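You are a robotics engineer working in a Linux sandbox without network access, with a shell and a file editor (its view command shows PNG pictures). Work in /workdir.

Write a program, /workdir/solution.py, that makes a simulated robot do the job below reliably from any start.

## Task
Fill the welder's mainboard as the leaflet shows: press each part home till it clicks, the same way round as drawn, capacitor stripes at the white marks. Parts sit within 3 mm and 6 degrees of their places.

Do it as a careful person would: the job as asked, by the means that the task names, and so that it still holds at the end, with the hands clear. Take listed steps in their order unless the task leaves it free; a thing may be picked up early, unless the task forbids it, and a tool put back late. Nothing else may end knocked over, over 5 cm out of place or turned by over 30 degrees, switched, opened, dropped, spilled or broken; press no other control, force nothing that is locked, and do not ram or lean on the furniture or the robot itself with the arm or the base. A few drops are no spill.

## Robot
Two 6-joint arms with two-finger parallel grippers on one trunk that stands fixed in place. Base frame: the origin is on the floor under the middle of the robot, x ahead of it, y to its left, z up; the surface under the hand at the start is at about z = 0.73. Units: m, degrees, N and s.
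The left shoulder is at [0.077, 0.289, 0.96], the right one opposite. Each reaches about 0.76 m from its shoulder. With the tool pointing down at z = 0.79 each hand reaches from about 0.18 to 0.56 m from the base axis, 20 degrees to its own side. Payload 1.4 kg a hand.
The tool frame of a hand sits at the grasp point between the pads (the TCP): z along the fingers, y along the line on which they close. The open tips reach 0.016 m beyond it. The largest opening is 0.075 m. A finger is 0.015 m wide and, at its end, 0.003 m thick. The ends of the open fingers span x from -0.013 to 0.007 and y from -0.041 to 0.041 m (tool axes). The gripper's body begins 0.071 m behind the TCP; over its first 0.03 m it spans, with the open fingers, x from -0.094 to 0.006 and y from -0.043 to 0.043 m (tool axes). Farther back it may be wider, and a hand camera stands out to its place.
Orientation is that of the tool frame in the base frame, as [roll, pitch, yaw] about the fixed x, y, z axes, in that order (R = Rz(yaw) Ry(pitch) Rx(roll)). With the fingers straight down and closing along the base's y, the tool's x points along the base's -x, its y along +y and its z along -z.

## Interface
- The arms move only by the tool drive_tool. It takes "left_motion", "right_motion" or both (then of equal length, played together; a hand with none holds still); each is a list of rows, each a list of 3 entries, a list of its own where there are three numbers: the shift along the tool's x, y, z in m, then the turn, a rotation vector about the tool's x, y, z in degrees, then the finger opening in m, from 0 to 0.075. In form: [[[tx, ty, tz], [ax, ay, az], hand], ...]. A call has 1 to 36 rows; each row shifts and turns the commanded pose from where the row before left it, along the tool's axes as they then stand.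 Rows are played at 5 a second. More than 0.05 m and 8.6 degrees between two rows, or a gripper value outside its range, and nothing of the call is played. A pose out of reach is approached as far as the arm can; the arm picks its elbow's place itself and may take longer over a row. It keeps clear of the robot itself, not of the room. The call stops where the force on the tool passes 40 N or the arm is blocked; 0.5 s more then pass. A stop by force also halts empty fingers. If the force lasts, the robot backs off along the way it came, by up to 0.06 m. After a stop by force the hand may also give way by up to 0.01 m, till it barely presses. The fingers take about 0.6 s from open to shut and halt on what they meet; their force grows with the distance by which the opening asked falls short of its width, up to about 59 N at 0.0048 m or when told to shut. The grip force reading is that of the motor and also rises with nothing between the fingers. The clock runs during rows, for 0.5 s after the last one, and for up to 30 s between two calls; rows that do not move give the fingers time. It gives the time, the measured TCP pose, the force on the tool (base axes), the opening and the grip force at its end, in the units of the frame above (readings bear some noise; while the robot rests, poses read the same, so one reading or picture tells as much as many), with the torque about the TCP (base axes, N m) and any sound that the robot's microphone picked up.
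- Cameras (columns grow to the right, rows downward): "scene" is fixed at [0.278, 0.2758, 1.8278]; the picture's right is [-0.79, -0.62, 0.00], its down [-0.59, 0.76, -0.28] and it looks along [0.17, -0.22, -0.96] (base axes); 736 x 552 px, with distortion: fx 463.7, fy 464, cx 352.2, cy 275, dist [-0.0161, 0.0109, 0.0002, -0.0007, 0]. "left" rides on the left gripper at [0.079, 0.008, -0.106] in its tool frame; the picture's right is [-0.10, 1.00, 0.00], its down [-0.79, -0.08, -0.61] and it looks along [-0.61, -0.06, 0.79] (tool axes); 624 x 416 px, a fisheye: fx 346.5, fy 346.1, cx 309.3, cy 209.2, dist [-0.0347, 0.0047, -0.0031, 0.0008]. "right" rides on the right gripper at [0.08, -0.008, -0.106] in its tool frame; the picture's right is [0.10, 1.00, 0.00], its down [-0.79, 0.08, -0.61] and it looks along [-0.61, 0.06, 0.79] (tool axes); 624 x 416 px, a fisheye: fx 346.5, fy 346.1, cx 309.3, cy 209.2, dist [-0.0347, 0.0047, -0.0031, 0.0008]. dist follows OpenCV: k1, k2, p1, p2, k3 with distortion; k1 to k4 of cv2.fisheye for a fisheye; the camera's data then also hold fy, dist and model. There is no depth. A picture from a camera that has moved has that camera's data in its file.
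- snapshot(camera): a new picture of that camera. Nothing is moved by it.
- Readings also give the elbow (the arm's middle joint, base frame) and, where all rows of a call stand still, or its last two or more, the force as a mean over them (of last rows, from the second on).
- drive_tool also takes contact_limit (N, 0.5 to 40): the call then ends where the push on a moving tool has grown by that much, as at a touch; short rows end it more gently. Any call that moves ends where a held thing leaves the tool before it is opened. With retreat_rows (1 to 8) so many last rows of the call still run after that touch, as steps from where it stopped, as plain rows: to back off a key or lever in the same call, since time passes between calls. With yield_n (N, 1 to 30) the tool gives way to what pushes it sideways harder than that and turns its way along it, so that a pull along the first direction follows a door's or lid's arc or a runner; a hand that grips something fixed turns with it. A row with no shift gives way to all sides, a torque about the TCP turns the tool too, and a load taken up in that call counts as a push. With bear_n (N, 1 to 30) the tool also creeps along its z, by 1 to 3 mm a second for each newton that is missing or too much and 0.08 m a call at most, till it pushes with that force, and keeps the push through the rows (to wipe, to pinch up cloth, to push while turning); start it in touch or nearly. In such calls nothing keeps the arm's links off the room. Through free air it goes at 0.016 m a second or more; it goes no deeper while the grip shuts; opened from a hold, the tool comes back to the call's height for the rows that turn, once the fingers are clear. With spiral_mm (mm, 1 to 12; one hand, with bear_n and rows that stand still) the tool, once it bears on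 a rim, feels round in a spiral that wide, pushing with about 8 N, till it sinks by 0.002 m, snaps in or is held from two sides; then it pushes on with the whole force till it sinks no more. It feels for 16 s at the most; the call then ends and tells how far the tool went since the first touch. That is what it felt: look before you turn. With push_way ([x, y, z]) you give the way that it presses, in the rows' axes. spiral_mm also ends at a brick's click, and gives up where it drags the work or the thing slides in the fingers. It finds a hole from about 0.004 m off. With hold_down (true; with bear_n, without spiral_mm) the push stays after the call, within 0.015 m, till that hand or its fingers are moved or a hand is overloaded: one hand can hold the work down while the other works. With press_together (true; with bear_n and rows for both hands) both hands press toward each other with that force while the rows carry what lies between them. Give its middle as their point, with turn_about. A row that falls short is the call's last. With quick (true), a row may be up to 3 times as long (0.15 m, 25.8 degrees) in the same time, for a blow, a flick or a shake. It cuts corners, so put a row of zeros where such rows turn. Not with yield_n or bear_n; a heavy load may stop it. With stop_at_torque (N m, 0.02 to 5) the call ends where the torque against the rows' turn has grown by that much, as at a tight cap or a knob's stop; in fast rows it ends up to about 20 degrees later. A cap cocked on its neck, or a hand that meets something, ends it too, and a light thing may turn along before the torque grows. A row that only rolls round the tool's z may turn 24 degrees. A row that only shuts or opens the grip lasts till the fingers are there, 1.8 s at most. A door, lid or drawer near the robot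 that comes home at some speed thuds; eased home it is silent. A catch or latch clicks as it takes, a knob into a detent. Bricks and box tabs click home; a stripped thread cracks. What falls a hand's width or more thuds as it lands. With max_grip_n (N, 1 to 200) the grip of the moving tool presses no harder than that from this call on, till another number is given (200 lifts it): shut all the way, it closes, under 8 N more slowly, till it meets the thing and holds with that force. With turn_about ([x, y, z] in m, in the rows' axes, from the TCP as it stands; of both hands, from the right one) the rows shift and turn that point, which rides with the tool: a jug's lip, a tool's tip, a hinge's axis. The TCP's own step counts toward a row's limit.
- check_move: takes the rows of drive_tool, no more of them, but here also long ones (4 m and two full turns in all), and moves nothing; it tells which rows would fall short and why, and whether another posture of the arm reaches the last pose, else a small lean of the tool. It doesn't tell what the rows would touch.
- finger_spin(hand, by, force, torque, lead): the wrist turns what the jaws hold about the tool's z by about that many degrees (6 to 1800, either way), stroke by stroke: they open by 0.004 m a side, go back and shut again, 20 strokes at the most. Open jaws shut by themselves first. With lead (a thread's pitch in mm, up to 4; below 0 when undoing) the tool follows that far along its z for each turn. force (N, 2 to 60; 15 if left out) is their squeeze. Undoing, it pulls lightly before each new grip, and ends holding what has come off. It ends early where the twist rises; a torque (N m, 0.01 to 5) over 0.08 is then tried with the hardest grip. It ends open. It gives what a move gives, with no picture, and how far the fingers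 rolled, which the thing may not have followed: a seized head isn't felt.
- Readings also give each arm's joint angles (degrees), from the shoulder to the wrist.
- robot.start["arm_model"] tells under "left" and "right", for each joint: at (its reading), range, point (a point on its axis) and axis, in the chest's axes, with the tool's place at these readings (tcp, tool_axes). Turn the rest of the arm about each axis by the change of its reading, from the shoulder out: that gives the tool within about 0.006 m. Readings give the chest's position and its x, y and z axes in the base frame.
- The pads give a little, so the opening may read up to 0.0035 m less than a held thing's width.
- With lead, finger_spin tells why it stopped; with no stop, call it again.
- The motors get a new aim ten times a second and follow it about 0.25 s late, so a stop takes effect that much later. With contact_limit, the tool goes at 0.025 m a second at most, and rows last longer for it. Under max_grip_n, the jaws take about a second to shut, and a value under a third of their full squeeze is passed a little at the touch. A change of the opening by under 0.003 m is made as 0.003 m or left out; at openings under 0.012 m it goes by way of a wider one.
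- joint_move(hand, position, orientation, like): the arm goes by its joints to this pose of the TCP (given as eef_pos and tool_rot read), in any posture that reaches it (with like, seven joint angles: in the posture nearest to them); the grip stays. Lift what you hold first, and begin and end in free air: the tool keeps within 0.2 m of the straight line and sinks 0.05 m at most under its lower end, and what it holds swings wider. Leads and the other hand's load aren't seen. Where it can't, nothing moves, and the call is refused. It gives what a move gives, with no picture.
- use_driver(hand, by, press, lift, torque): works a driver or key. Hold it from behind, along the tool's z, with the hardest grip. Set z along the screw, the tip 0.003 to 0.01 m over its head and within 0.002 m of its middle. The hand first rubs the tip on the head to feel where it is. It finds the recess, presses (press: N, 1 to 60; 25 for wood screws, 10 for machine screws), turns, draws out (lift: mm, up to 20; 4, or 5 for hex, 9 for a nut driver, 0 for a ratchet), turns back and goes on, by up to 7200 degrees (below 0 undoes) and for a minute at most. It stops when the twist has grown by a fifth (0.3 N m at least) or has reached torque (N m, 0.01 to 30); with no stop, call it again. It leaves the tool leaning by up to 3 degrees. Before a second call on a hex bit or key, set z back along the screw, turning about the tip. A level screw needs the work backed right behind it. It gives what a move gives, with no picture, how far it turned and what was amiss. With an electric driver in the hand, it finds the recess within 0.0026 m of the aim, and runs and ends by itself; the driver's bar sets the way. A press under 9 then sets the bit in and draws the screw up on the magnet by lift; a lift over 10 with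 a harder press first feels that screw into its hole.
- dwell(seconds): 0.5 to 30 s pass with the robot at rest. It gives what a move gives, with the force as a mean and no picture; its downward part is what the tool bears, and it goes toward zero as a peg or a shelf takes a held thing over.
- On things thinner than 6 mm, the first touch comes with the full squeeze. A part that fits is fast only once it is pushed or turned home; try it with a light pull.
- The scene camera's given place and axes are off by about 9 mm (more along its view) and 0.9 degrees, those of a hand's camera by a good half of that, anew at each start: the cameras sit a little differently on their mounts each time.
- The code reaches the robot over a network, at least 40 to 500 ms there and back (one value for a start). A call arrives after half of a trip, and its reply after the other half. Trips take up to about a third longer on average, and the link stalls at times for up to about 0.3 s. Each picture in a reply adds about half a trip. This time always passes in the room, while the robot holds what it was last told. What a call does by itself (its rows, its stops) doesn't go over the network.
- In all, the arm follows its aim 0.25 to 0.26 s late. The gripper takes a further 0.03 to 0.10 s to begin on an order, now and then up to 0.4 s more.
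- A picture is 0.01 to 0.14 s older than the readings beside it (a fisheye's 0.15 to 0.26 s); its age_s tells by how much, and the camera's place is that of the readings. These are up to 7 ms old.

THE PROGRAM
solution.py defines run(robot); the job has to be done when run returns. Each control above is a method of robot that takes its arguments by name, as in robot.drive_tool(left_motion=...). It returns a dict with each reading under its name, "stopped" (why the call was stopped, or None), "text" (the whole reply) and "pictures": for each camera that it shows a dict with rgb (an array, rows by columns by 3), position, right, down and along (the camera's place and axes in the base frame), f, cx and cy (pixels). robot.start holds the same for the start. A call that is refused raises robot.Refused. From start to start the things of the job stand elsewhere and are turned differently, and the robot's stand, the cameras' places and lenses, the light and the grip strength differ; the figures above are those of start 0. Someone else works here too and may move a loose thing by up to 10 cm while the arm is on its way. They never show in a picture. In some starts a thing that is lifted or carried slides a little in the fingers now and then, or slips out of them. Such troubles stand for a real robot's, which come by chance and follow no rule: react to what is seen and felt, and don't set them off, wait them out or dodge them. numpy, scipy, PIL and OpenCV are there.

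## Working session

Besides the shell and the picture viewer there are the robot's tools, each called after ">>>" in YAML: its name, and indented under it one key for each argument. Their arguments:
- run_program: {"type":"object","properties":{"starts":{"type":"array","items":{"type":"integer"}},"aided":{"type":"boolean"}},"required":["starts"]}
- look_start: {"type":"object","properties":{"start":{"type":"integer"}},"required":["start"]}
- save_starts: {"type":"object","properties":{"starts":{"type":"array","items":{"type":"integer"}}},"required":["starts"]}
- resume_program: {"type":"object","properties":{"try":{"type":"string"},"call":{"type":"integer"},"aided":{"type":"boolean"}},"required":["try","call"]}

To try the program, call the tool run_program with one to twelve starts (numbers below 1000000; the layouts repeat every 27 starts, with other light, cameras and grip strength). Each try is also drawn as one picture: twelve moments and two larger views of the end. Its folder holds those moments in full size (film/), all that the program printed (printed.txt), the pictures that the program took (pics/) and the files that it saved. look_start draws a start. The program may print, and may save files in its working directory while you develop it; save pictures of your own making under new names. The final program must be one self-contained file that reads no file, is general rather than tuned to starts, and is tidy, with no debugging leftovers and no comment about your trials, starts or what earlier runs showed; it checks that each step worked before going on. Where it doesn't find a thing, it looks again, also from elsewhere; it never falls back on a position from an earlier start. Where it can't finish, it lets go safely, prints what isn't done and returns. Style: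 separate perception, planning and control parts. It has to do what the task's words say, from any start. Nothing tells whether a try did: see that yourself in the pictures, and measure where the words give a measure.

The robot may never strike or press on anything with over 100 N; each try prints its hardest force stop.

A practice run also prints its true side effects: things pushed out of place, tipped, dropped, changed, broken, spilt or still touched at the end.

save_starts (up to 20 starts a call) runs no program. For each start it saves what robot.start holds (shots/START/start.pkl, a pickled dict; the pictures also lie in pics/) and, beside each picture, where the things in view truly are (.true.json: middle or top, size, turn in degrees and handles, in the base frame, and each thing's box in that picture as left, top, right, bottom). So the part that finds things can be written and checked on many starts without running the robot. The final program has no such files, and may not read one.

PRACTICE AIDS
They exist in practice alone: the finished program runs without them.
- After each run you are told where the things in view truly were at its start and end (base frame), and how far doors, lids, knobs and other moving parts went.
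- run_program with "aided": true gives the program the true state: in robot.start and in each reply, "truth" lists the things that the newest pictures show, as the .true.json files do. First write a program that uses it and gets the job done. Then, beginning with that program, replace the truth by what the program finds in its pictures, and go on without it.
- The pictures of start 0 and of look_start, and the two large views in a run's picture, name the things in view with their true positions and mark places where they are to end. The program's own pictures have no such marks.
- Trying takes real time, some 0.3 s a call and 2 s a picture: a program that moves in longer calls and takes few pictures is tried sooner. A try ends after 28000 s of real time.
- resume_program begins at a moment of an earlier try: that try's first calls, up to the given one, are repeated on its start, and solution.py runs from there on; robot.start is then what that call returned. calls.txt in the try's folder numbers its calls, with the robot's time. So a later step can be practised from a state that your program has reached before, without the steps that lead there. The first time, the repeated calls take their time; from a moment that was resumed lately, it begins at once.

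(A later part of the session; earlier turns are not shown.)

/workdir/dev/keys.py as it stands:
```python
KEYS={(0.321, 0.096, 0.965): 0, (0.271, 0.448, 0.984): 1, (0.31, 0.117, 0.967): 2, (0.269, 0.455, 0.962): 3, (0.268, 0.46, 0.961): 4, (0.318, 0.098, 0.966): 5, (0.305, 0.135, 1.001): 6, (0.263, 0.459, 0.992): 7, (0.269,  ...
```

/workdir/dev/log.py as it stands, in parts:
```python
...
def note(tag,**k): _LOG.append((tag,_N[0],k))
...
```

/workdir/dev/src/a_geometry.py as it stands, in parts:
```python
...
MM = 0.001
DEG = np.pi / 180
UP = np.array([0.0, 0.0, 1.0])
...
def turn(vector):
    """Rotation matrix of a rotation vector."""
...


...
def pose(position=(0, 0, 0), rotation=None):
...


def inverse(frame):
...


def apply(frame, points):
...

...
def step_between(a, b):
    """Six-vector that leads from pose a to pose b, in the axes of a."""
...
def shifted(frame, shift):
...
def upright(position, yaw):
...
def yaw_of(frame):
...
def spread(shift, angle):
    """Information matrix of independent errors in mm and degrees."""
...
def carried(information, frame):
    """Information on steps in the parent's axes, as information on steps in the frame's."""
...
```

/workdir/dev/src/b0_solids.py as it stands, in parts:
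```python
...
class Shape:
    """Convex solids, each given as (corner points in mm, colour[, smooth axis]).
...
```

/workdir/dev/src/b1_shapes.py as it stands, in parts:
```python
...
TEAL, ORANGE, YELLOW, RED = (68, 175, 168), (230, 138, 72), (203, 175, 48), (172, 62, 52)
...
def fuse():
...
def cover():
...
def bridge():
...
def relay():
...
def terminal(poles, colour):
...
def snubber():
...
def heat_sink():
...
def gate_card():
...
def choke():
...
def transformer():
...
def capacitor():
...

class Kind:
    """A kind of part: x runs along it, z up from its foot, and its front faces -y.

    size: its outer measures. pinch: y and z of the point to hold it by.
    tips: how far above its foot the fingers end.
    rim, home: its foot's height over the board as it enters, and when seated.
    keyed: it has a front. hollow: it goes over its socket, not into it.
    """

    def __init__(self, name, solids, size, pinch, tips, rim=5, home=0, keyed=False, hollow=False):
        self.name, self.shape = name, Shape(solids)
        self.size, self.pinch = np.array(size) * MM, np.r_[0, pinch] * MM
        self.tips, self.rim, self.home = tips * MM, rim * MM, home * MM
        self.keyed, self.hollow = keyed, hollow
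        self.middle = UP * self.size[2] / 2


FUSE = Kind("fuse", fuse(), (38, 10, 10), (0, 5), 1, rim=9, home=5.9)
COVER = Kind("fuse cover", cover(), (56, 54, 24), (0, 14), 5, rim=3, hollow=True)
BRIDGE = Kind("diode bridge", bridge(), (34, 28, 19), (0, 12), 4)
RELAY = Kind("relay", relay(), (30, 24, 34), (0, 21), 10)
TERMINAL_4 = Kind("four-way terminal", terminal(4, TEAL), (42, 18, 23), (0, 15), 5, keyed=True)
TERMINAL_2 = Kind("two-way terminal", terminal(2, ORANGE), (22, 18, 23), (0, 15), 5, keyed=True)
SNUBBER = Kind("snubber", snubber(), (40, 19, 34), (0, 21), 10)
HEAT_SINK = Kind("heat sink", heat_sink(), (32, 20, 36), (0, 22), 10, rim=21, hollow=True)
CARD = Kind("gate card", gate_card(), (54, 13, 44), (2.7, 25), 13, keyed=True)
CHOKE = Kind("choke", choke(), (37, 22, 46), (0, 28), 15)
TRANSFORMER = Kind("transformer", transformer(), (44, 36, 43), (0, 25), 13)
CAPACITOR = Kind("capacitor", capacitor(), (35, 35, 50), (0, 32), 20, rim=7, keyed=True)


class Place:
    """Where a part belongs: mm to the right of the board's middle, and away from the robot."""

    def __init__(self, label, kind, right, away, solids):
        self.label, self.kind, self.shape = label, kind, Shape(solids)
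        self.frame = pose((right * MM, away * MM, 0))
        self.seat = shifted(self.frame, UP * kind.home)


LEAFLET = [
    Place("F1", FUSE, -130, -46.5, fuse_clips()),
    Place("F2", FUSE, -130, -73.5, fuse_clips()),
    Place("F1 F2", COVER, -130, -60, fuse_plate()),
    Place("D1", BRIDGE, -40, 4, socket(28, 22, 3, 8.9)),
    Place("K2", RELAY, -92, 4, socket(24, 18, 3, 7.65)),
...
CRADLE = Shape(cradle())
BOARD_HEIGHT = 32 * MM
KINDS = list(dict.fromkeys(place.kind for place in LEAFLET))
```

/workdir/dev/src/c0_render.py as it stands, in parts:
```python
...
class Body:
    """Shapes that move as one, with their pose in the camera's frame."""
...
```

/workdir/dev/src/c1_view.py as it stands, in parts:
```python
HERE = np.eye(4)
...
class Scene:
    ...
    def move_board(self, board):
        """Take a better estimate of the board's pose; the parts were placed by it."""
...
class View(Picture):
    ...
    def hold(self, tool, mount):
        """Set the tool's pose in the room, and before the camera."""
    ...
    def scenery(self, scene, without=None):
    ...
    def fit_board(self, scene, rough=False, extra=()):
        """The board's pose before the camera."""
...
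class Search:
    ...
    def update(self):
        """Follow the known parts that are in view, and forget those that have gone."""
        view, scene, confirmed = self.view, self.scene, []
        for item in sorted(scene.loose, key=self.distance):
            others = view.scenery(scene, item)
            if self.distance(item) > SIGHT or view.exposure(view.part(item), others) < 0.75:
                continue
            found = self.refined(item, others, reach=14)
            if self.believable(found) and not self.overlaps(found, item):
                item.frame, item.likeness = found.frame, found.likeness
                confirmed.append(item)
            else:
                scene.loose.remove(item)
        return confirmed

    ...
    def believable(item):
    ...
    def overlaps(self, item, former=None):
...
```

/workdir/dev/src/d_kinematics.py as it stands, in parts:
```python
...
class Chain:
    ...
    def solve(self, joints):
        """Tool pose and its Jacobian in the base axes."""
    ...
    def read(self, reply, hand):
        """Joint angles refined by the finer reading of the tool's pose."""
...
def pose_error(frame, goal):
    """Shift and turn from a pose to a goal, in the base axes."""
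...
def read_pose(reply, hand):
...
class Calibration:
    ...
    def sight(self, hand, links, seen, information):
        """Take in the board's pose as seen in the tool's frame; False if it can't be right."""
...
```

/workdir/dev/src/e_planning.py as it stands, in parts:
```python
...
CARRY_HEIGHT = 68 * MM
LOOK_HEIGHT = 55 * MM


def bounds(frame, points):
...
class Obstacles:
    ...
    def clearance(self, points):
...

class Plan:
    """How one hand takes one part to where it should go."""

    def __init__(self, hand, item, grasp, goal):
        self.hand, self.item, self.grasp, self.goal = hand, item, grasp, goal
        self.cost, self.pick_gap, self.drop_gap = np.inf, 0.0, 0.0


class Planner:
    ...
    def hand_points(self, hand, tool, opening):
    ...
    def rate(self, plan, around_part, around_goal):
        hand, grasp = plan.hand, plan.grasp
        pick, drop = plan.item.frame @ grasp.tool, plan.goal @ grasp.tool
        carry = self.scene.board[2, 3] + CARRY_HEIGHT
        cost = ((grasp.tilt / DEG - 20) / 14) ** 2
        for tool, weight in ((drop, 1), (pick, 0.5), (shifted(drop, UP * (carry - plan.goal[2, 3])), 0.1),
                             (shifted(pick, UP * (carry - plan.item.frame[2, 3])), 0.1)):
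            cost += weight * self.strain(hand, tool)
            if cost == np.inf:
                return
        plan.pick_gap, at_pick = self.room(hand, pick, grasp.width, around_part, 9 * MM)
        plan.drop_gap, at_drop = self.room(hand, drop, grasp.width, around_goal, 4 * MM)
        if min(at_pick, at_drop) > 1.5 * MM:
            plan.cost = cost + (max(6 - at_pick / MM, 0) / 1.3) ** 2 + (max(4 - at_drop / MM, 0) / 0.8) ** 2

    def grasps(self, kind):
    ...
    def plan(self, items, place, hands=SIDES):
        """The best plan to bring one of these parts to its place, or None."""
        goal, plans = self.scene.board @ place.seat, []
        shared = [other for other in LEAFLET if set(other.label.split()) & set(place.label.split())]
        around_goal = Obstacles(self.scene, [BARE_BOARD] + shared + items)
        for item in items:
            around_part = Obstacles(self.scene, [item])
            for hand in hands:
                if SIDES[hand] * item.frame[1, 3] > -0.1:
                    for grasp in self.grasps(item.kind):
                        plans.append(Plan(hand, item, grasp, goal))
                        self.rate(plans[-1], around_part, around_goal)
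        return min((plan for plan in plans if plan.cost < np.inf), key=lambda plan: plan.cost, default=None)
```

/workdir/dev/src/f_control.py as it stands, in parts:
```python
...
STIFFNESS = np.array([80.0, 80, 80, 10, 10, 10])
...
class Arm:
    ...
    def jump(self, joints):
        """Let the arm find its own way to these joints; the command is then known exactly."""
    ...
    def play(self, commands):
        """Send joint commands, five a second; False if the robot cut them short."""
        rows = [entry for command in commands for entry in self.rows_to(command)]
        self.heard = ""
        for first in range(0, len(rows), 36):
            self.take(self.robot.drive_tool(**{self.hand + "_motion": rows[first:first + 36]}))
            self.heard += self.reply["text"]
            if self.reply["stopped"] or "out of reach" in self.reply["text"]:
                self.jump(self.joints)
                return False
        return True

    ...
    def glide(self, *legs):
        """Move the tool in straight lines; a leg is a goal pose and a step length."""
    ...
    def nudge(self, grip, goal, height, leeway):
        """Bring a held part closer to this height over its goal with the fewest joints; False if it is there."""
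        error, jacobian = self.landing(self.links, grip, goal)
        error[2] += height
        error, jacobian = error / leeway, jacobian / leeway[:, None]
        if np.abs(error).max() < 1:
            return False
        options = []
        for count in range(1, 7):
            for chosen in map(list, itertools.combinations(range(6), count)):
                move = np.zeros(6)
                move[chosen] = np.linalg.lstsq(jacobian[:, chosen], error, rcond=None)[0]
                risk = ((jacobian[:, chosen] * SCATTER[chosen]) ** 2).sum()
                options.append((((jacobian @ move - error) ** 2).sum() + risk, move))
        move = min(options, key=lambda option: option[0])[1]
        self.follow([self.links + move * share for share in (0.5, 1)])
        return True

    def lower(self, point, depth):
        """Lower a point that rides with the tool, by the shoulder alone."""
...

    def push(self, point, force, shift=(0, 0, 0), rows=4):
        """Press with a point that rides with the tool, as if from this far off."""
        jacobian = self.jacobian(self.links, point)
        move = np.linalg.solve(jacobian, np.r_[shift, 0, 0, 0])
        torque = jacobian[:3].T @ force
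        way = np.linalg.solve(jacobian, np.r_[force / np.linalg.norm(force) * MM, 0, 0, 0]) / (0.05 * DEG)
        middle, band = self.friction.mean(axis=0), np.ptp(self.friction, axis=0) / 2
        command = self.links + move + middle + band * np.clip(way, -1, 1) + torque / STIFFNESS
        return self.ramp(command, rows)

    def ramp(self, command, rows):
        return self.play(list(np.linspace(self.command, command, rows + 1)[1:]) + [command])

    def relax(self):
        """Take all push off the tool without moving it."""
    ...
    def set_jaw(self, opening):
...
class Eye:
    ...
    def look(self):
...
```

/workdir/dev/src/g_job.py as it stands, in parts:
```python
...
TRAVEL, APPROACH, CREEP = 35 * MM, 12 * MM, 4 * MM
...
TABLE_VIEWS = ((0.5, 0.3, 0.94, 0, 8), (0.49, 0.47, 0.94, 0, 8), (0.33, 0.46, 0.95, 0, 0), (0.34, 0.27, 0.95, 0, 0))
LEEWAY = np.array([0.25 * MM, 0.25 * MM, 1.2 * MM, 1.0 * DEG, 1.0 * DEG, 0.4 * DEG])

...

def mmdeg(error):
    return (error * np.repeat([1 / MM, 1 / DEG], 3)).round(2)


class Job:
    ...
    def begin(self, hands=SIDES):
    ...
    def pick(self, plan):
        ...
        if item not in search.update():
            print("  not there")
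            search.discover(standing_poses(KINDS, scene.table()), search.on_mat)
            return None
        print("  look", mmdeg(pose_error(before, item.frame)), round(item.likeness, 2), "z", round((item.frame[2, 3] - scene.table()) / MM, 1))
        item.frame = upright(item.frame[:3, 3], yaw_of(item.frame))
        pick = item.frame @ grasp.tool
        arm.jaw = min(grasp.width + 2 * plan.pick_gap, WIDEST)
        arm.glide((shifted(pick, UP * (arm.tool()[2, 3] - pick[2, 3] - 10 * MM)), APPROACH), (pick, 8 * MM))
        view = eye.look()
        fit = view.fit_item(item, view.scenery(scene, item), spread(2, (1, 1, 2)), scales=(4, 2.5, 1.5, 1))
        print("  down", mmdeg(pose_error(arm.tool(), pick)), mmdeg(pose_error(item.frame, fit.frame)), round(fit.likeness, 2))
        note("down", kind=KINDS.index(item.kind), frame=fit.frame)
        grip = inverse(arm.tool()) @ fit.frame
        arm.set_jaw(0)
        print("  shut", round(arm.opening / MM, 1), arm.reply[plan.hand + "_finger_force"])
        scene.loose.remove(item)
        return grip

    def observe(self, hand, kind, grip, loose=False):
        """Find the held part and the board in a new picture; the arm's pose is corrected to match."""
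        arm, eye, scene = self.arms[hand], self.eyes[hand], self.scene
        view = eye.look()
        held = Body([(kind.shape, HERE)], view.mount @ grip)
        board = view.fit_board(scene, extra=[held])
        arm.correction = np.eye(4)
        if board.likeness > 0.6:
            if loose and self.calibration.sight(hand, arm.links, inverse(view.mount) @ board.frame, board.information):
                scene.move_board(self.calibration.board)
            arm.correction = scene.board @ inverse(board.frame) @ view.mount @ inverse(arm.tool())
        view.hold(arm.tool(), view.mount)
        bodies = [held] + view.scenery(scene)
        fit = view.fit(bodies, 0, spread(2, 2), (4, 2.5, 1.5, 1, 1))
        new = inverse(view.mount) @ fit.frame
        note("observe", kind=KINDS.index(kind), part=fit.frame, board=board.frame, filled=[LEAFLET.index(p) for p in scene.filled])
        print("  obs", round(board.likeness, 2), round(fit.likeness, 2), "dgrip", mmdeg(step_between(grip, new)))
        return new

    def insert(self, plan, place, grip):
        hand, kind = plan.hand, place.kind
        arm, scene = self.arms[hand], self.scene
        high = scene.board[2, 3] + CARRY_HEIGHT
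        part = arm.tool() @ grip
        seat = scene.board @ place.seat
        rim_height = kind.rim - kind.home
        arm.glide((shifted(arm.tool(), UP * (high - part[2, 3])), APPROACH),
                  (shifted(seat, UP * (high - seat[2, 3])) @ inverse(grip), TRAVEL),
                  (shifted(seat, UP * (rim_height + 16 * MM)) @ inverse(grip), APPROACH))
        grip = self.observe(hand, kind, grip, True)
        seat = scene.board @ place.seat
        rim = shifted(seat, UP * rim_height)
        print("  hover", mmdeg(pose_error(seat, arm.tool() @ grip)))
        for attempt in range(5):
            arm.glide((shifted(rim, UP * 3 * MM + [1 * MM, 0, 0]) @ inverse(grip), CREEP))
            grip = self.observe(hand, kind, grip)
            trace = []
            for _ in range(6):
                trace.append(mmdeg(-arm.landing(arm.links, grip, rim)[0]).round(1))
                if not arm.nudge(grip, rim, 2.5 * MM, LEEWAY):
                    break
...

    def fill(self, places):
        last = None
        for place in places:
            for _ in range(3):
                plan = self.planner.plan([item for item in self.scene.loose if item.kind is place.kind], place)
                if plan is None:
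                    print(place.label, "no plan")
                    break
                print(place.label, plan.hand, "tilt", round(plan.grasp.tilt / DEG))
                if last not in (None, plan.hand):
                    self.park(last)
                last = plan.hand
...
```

View /tmp/a.png

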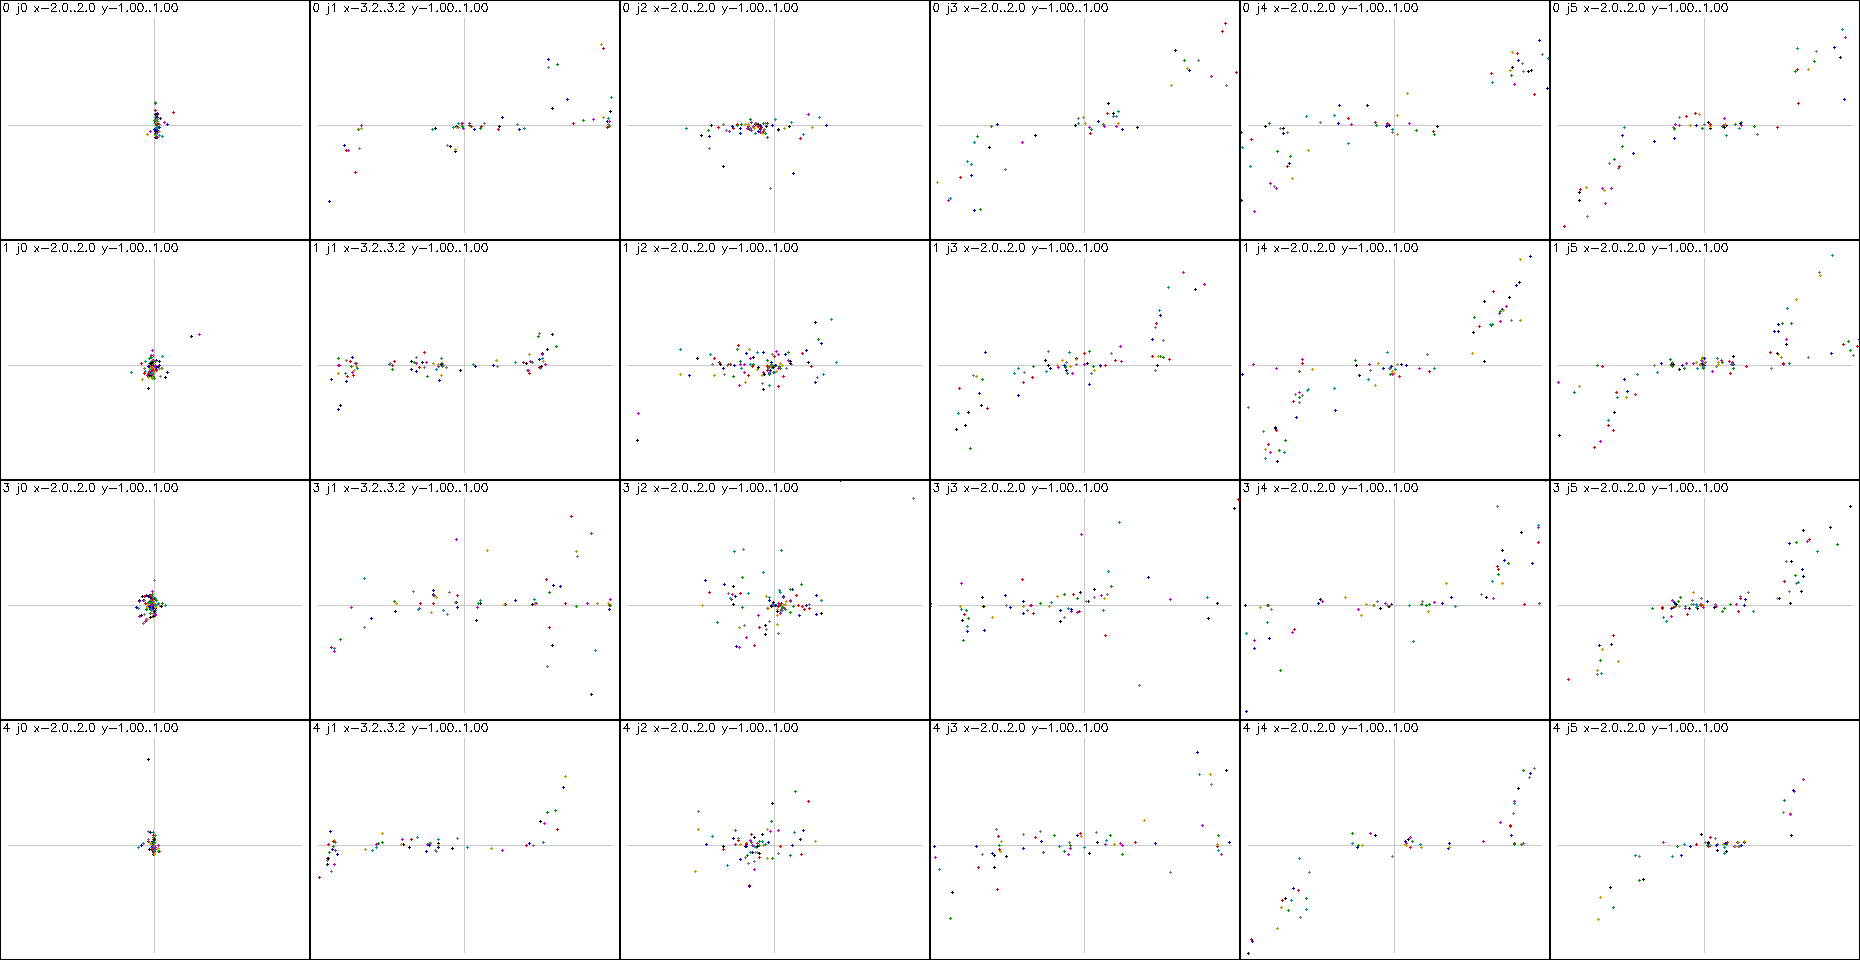

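```bash
cd /workdir/dev
python3 - <<'E'
import re
p='src/b1_shapes.py'; s=open(p).read()
a=s.index('class Kind:'); b=s.index('class Place:')
s=s[:a]+'''class Kind:
    """A kind of part: x runs along it, z up from its foot, and its front faces -y.

    size: its outer measures. plug: those of the section that mates with the board.
    pinch: y and z of the point to hold it by. tips: how far above its foot the fingers end.
    rim, home: its foot's height over the board as it enters, and when seated.
    keyed: it has a front. hollow: it goes over its socket, not into it.
    """

    def __init__(self, name, solids, size, plug, pinch, tips, rim=5, home=0, keyed=False, hollow=False):
        self.name, self.shape = name, Shape(solids)
        self.size, self.plug, self.pinch = np.array(size) * MM, np.array(plug) * MM, np.r_[0, pinch] * MM
        self.tips, self.rim, self.home = tips * MM, rim * MM, home * MM
        self.keyed, self.hollow = keyed, hollow
        self.middle = UP * self.size[2] / 2


FUSE = Kind("fuse", fuse(), (38, 10, 10), (0, 0), (0, 5), 0.5, rim=9, home=5.9)
COVER = Kind("fuse cover", cover(), (56, 54, 24), (51, 49), (0, 14), 5, rim=3, hollow=True)
BRIDGE = Kind("diode bridge", bridge(), (34, 28, 19), (28, 22), (0, 14), 8.5)
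RELAY = Kind("relay", relay(), (30, 24, 34), (24, 18), (0, 21), 12)
TERMINAL_4 = Kind("four-way terminal", terminal(4, TEAL), (42, 18, 23), (38, 13), (0, 16), 9.5, keyed=True)
TERMINAL_2 = Kind("two-way terminal", terminal(2, ORANGE), (22, 18, 23), (18, 13), (0, 16), 9.5, keyed=True)
SNUBBER = Kind("snubber", snubber(), (40, 19, 34), (34, 13), (0, 21), 12)
HEAT_SINK = Kind("heat sink", heat_sink(), (32, 20, 36), (17, 6), (0, 22), 10, rim=21, hollow=True)
CARD = Kind("gate card", gate_card(), (54, 13, 44), (48, 11), (2.7, 25), 13, keyed=True)
CHOKE = Kind("choke", choke(), (37, 22, 46), (30, 16), (0, 28), 15)
TRANSFORMER = Kind("transformer", transformer(), (44, 36, 43), (38, 30), (0, 25), 13)
CAPACITOR = Kind("capacitor", capacitor(), (35, 35, 50), (0, 35), (0, 32), 20, rim=7, keyed=True)


'''+s[b:]
s=s.replace('BOARD_HEIGHT = 32 * MM','BOARD_HEIGHT = 30 * MM')
open(p,'w').write(s)

p='src/e_planning.py'; s=open(p).read()
s=s.replace('''class Plan:
''','''class Entry:
    """A leaning pose over the seat, with one corner dipped in, short of the corner that it is swept into."""

    def __init__(self, kind, side):
        mating = kind.plug > 0
        self.sweep = np.r_[mating * [side, 1], 0]
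        low = -self.sweep if kind.hollow else self.sweep
        lean = mating * np.clip(DIP / (kind.plug + 1e-9), 3.5 * DEG, 8 * DEG)
        if kind is CAPACITOR:
            lean *= 1.4
        self.corner = low * np.r_[kind.plug, 0] / 2
        short = self.sweep * (1.8 if kind is COVER else 2.8) * MM
        rotation = turn([-low[1] * lean[1], low[0] * lean[0], 0])
        touch = self.corner - short + UP * (kind.rim - kind.home - mating.any() * DIP / 2)
        self.frame = pose(touch - rotation @ self.corner, rotation)


class Plan:
''')
s=s.replace("LOOK_HEIGHT = 55 * MM\n","LOOK_HEIGHT = 55 * MM\nDIP = 2.2 * MM\n")
s=s.replace("""    def __init__(self, hand, item, grasp, goal):
        self.hand, self.item, self.grasp, self.goal = hand, item, grasp, goal
""","""    def __init__(self, hand, item, grasp, goal, entry):
        self.hand, self.item, self.grasp, self.goal, self.entry = hand, item, grasp, goal, entry
""")
s=s.replace("""        carry = self.scene.board[2, 3] + CARRY_HEIGHT
        cost = ((grasp.tilt / DEG - 20) / 14) ** 2
        for tool, weight in ((drop, 1), (pick, 0.5), (shifted(drop, UP * (carry - plan.goal[2, 3])), 0.1),
""","""        enter = plan.goal @ plan.entry.frame @ grasp.tool
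        carry = self.scene.board[2, 3] + CARRY_HEIGHT
        cost = ((grasp.tilt / DEG - 20) / 14) ** 2
        for tool, weight in ((drop, 0.5), (enter, 0.5), (pick, 0.5), (shifted(drop, UP * (carry - plan.goal[2, 3])), 0.1),
""")
s=s.replace("""        if min(at_pick, at_drop) > 1.5 * MM:
""","""        at_drop = min(at_drop, around_goal.clearance(self.hand_points(hand, enter, grasp.width)))
        if min(at_pick, at_drop) > 1.5 * MM:
""")
s=s.replace("""                    for grasp in self.grasps(item.kind):
                        plans.append(Plan(hand, item, grasp, goal))
""","""                    for grasp, entry in itertools.product(self.grasps(item.kind), entries):
                        plans.append(Plan(hand, item, grasp, goal, entry))
""")
s=s.replace("""        for item in items:
            around_part""","""        entries = [Entry(place.kind, side) for side in ((-1, 1) if place.kind.plug[0] else (0,))]
        for item in items:
            around_part""")
open(p,'w').write(s)

p='src/f_control.py'; s=open(p).read()
s=s.replace('''            if self.reply["stopped"] or "out of reach" in self.reply["text"]:
                self.jump(self.joints)
                return False
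''','''            if "commanded pose is now the measured one" in self.reply["text"]:
                self.aim, self.command = read_pose(self.reply, self.hand), self.joints
                return False
            if self.reply["stopped"] or "out of reach" in self.reply["text"]:
                print("  !!", self.reply["stopped"], self.reply["text"][:200])
                self.jump(self.joints)
                return False
''')
a=s.index('    def push('); b=s.index('    def ramp(')
s=s[:a]+'''    def pushing(self, point, force, way, step=np.zeros(6)):
        """The command that presses with a point on the tool, ready to give this way, as if one step further on."""
        jacobian = self.jacobian(self.links, point)
        giving = np.linalg.solve(jacobian, np.r_[way / np.linalg.norm(way) * MM, 0, 0, 0]) / (0.05 * DEG)
        move = np.linalg.solve(jacobian, step)
        middle, band = self.friction.mean(axis=0), np.ptp(self.friction, axis=0) / 2
        ready = band * np.clip(giving + move / (0.3 * DEG), -1, 1)
        return self.links + move + middle + ready + jacobian[:3].T @ force / STIFFNESS

'''+s[b:]
open(p,'w').write(s)

p='src/g_job.py'; s=open(p).read()
a=s.index('    def observe('); b=s.index('    def fill(')
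s=s[:a]+'''    def observe(self, hand, kind, grip, loose=False):
        """Find the held part and the board in a new picture; the arm's pose is corrected to match."""
        arm, eye, scene = self.arms[hand], self.eyes[hand], self.scene
        view = eye.look()
        held = Body([(kind.shape, HERE)], view.mount @ grip)
        board = view.fit_board(scene, extra=[held])
        arm.correction = np.eye(4)
        if board.likeness > 0.6:
            if loose and self.calibration.sight(hand, arm.links, inverse(view.mount) @ board.frame, board.information):
                scene.move_board(self.calibration.board)
            arm.correction = scene.board @ inverse(board.frame) @ view.mount @ inverse(arm.tool())
        view.hold(arm.tool(), view.mount)
        bodies = [held] + view.scenery(scene)
        expected = pinched(kind, grip)
        prior = carried(spread((3, 0.7, 3), (1, 4, 1 if kind is not CAPACITOR else 5)),
                        inverse(pose(apply(expected, kind.pinch))) @ expected)
        held.frame = view.mount @ expected
        fit = view.fit(bodies, 0, prior, (5, 4, 2.5, 1.5, 1, 1))
        new = inverse(view.mount) @ fit.frame
        note("observe", kind=KINDS.index(kind), part=fit.frame, board=board.frame, filled=[LEAFLET.index(p) for p in scene.filled], grip=grip, sboard=scene.board)
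        self.like = round(board.likeness, 2), round(fit.likeness, 2)
        return new

    def insert(self, plan, place, grip):
        hand, kind, entry = plan.hand, place.kind, plan.entry
        arm, scene = self.arms[hand], self.scene
        high = scene.board[2, 3] + CARRY_HEIGHT
        part = arm.tool() @ grip
        seat = scene.board @ place.seat
        arm.glide((shifted(arm.tool(), UP * (high - part[2, 3])), APPROACH),
                  (shifted(seat, UP * (high - seat[2, 3])) @ inverse(grip), TRAVEL),
                  (shifted(seat @ entry.frame, UP * 16 * MM) @ inverse(grip), APPROACH))
        grip = self.observe(hand, kind, grip, True)
        seat = scene.board @ place.seat
        goal = seat @ entry.frame
        sweep = seat[:3, :3] @ entry.sweep

        def report(tag):
            part = arm.tool() @ grip
            at = apply(inverse(seat) @ part, entry.corner) - entry.corner
            print("  ", tag, (at / MM).round(1), (step_between(seat, part)[3:] / DEG).round(1), self.like, "SNAP" * ("snap" in arm.heard), "POP" * ("pop" in arm.heard), arm.reply["stopped"] or "")

        report("hover")
        for attempt in range(3):
            arm.glide((shifted(goal, UP * 6 * MM + [2 * MM, 0, 0]) @ inverse(grip), CREEP))
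            grip = self.observe(hand, kind, grip)
            for count in range(5):
                if not arm.nudge(grip, goal, 5 * MM, LEEWAY):
                    break
            report(f"aim{count}")
            point = apply(grip, entry.corner)
            arm.lower(point, (arm.tool() @ grip)[2, 3] - goal[2, 3] + 2 * MM)
            arm.ramp(arm.pushing(point, -2 * UP, -UP), 3)
            grip = self.observe(hand, kind, grip)
            report("touch")
            if entry.sweep.any():
                arm.ramp(arm.pushing(point, -3 * UP + 4 * sweep, sweep - 0.5 * UP), 8)
                grip = self.observe(hand, kind, grip)
                report("swept")
            clicked = "snap" in arm.heard
            for force, side in ((8, 3), (13, 1), (19, 0)):
                if clicked:
                    break
                untilt = pose_error(arm.tool() @ grip, seat) * [0, 0, 0, 1, 1, 1]
                arm.ramp(arm.pushing(point, -force * UP + side * sweep, -UP, untilt), 6)
                clicked = "snap" in arm.heard
                report(f"press{force}")
            arm.relax()
            grip = self.observe(hand, kind, grip)
            report("relaxed")
            if clicked:
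                break
        print(place.label, "RESULT", clicked, attempt)
        note("result", place=LEAFLET.index(place), clicked=clicked, attempt=attempt)
        arm.set_jaw(plan.grasp.width + 2 * plan.drop_gap)
        arm.glide((shifted(arm.tool(), UP * 50 * MM), 8 * MM))
        if "pop" in arm.heard:
            print(place.label, "RESULT popped")
        scene.filled.append(place)
        self.eyes[hand].look()
        note("seated", place=LEAFLET.index(place))

'''+s[b:]
s=s.replace("LEEWAY = np.array([0.25 * MM, 0.25 * MM, 1.2 * MM, 1.0 * DEG, 1.0 * DEG, 0.4 * DEG])","LEEWAY = np.array([1.2 * MM, 1.2 * MM, 2.5 * MM, 1.3 * DEG, 1.3 * DEG, 0.6 * DEG])")
s=s.replace('''def mmdeg(''','''def pinched(kind, grip):
    """The nearest pose in the tool's frame in which a part lies squarely between the pads."""
    axis = 2 if kind is CAPACITOR else 0
    along = grip[:3, axis]
    wanted = along * [1, 0, 1] if kind is CAPACITOR else along * [0, 1, 0]
    rotation = turn(np.cross(along, wanted / np.linalg.norm(wanted))) @ grip[:3, :3]
    return pose(apply(grip, kind.pinch) * [1, 0, 1] - rotation @ kind.pinch, rotation)


def mmdeg(''')
s=s.replace('''        print("  down", mmdeg(pose_error(arm.tool(), pick)), mmdeg(pose_error(item.frame, fit.frame)), round(fit.likeness, 2))
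        note("down", kind=KINDS.index(item.kind), frame=fit.frame)
        grip = inverse(arm.tool()) @ fit.frame
''','''        print("  down", mmdeg(pose_error(arm.tool(), pick)), mmdeg(pose_error(item.frame, fit.frame)), round(fit.likeness, 2))
        note("down", kind=KINDS.index(item.kind), frame=fit.frame)
        found = upright(fit.frame[:3, 3], yaw_of(fit.frame)) if fit.likeness > 0.6 else item.frame
        for count in range(4):
            if not arm.steer(found @ grasp.tool, np.array([2 * MM, 2 * MM, 1.3 * MM, 2 * DEG, 2 * DEG, 2 * DEG])):
                break
        print("  steered", count, mmdeg(pose_error(arm.tool(), found @ grasp.tool)))
        grip = inverse(arm.tool()) @ found
''')
s=s.replace("(pick, 8 * MM))\n","(shifted(pick, UP * 4 * MM), 8 * MM))\n")
open(p,'w').write(s)

p='src/f_control.py'; s=open(p).read()
s=s.replace('''        error[2] += height
        error, jacobian''','''        error[2] += height
        return self.correct(error, jacobian, leeway)

    def steer(self, goal, leeway):
        return self.correct(pose_error(self.tool(), goal), self.jacobian(self.links, np.zeros(3)), leeway)

    def correct(self, error, jacobian, leeway):
        error, jacobian''')
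open(p,'w').write(s)
p='src/c1_view.py'; s=open(p).read()
s=s.replace("if self.believable(found) and not self.overlaps(found, item):","if found.likeness > 0.5 and found.fill > 0.1 and not self.overlaps(found, item):")
open(p,'w').write(s)
E
cat > exp5.py <<'E'


def run(robot):
    np.set_printoptions(suppress=True,linewidth=200)
    job=Job(robot)
    key=tuple(round(x,3) for x in robot.start['left_eef_pos']); L={p.label:p for p in LEAFLET}
    S=KEYS.get(key,0); hands,labels=VARIANTS[S]
    job.begin(hands); job.fill([L[l] for l in labels])
A=(['left'],['F1','F2','F1 F2','D1','K2','K1','C4','C3','C2','C1']); B=(['right'],['X1','X2','C5','C6','Q1','Q2','G1','G2','L1','T1'])
VARIANTS={0:A,1:A,3:B,4:B}
E
./mk.sh src/*.py exp5.py keys.py log.py; sed -i "s/'click'/'snap'/; s/click/snap/g" fake.py; timeout 500 python3 fake.py 1 2>&1 | tail -30
```

```text
C2 RESULT True 0
C1 left tilt 30
  look [-1.63  2.52  0.5   0.25  0.    0.35] 1.0 z -1.9
  down [ 0.02 -0.01 -4.02 -0.    0.02  0.01] [ 0.22 -0.83  0.07  0.07 -0.35 -0.2 ] 1.0
  steered 1 [-0.24 -0.07 -0.33  0.24  0.07 -0.09]
  shut 34.0 0
   hover [-0.1 -2.5 22.7] [-0.8 -0.1  0.3] (np.float32(0.76), np.float32(1.0))   
   aim0 [ 0.  -0.6 11.9] [-4.8  0.  -0.2] (np.float32(0.73), np.float32(1.0))   
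   touch [-0.3 -1.8  4.4] [-5.3  0.1 -0.3] (np.float32(0.73), np.float32(1.0))   
   swept [0.8 5.1 5.6] [-4.1 -0.2 -0. ] (np.float32(0.74), np.float32(1.0))   
   press8 [-3.1  5.5  4. ] [-4.2 -0.2  0.3] (np.float32(0.74), np.float32(1.0))   
   press13 [-3.   5.5  4. ] [-4.2 -0.3  0.4] (np.float32(0.74), np.float32(1.0))   
   press19 [-3.   5.5  4. ] [-4.2 -0.3  0.4] (np.float32(0.74), np.float32(1.0))   
   relaxed [0.8 5.3 5.7] [-3.8 -0.2 -0.2] (np.float32(0.74), np.float32(1.0))   
   aim1 [ 0.5 -1.2 10.7] [-5.   0.9  0.1] (np.float32(0.73), np.float32(1.0))   
   touch [-0.1 -1.8  4.2] [-5.4  1.   0. ] (np.float32(0.74), np.float32(1.0))   
   swept [1.2 7.3 5.9] [-3.5  0.6  0.2] (np.float32(0.73), np.float32(1.0))   
   press8 [-2.5  7.8  4.4] [-3.7  0.5  0.6] (np.float32(0.73), np.float32(1.0))   
   press13 [-1.7  7.6  4.4] [-3.7  0.6  0.5] (np.float32(0.73), np.float32(1.0))   
   press19 [-3.   7.9  4.4] [-3.7  0.6  0.7] (np.float32(0.73), np.float32(1.0))   
   relaxed [1.2 7.3 6. ] [-3.5  0.6  0.2] (np.float32(0.73), np.float32(1.0))   
   aim0 [ 0.6 -0.7 12.5] [-5.  -0.1 -0.1] (np.float32(0.73), np.float32(1.0))   
   touch [ 0.3 -1.8  4.3] [-5.6 -0.1 -0.1] (np.float32(0.74), np.float32(1.0))   
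   swept [0.2 7.  5.8] [-4.1 -0.4  0.3] (np.float32(0.72), np.float32(1.0))   
   press8 [-3.6  7.4  4.3] [-4.3 -0.5  0.7] (np.float32(0.72), np.float32(1.0))   
   press13 [-3.6  7.4  4.3] [-4.3 -0.5  0.7] (np.float32(0.72), np.float32(1.0))   
   press19 [-3.6  7.4  4.3] [-4.3 -0.5  0.7] (np.float32(0.72), np.float32(1.0))   
   relaxed [0.3 7.4 5.9] [-3.8 -0.4  0.2] (np.float32(0.73), np.float32(1.0))   
C1 RESULT False 2
cpu 122
```

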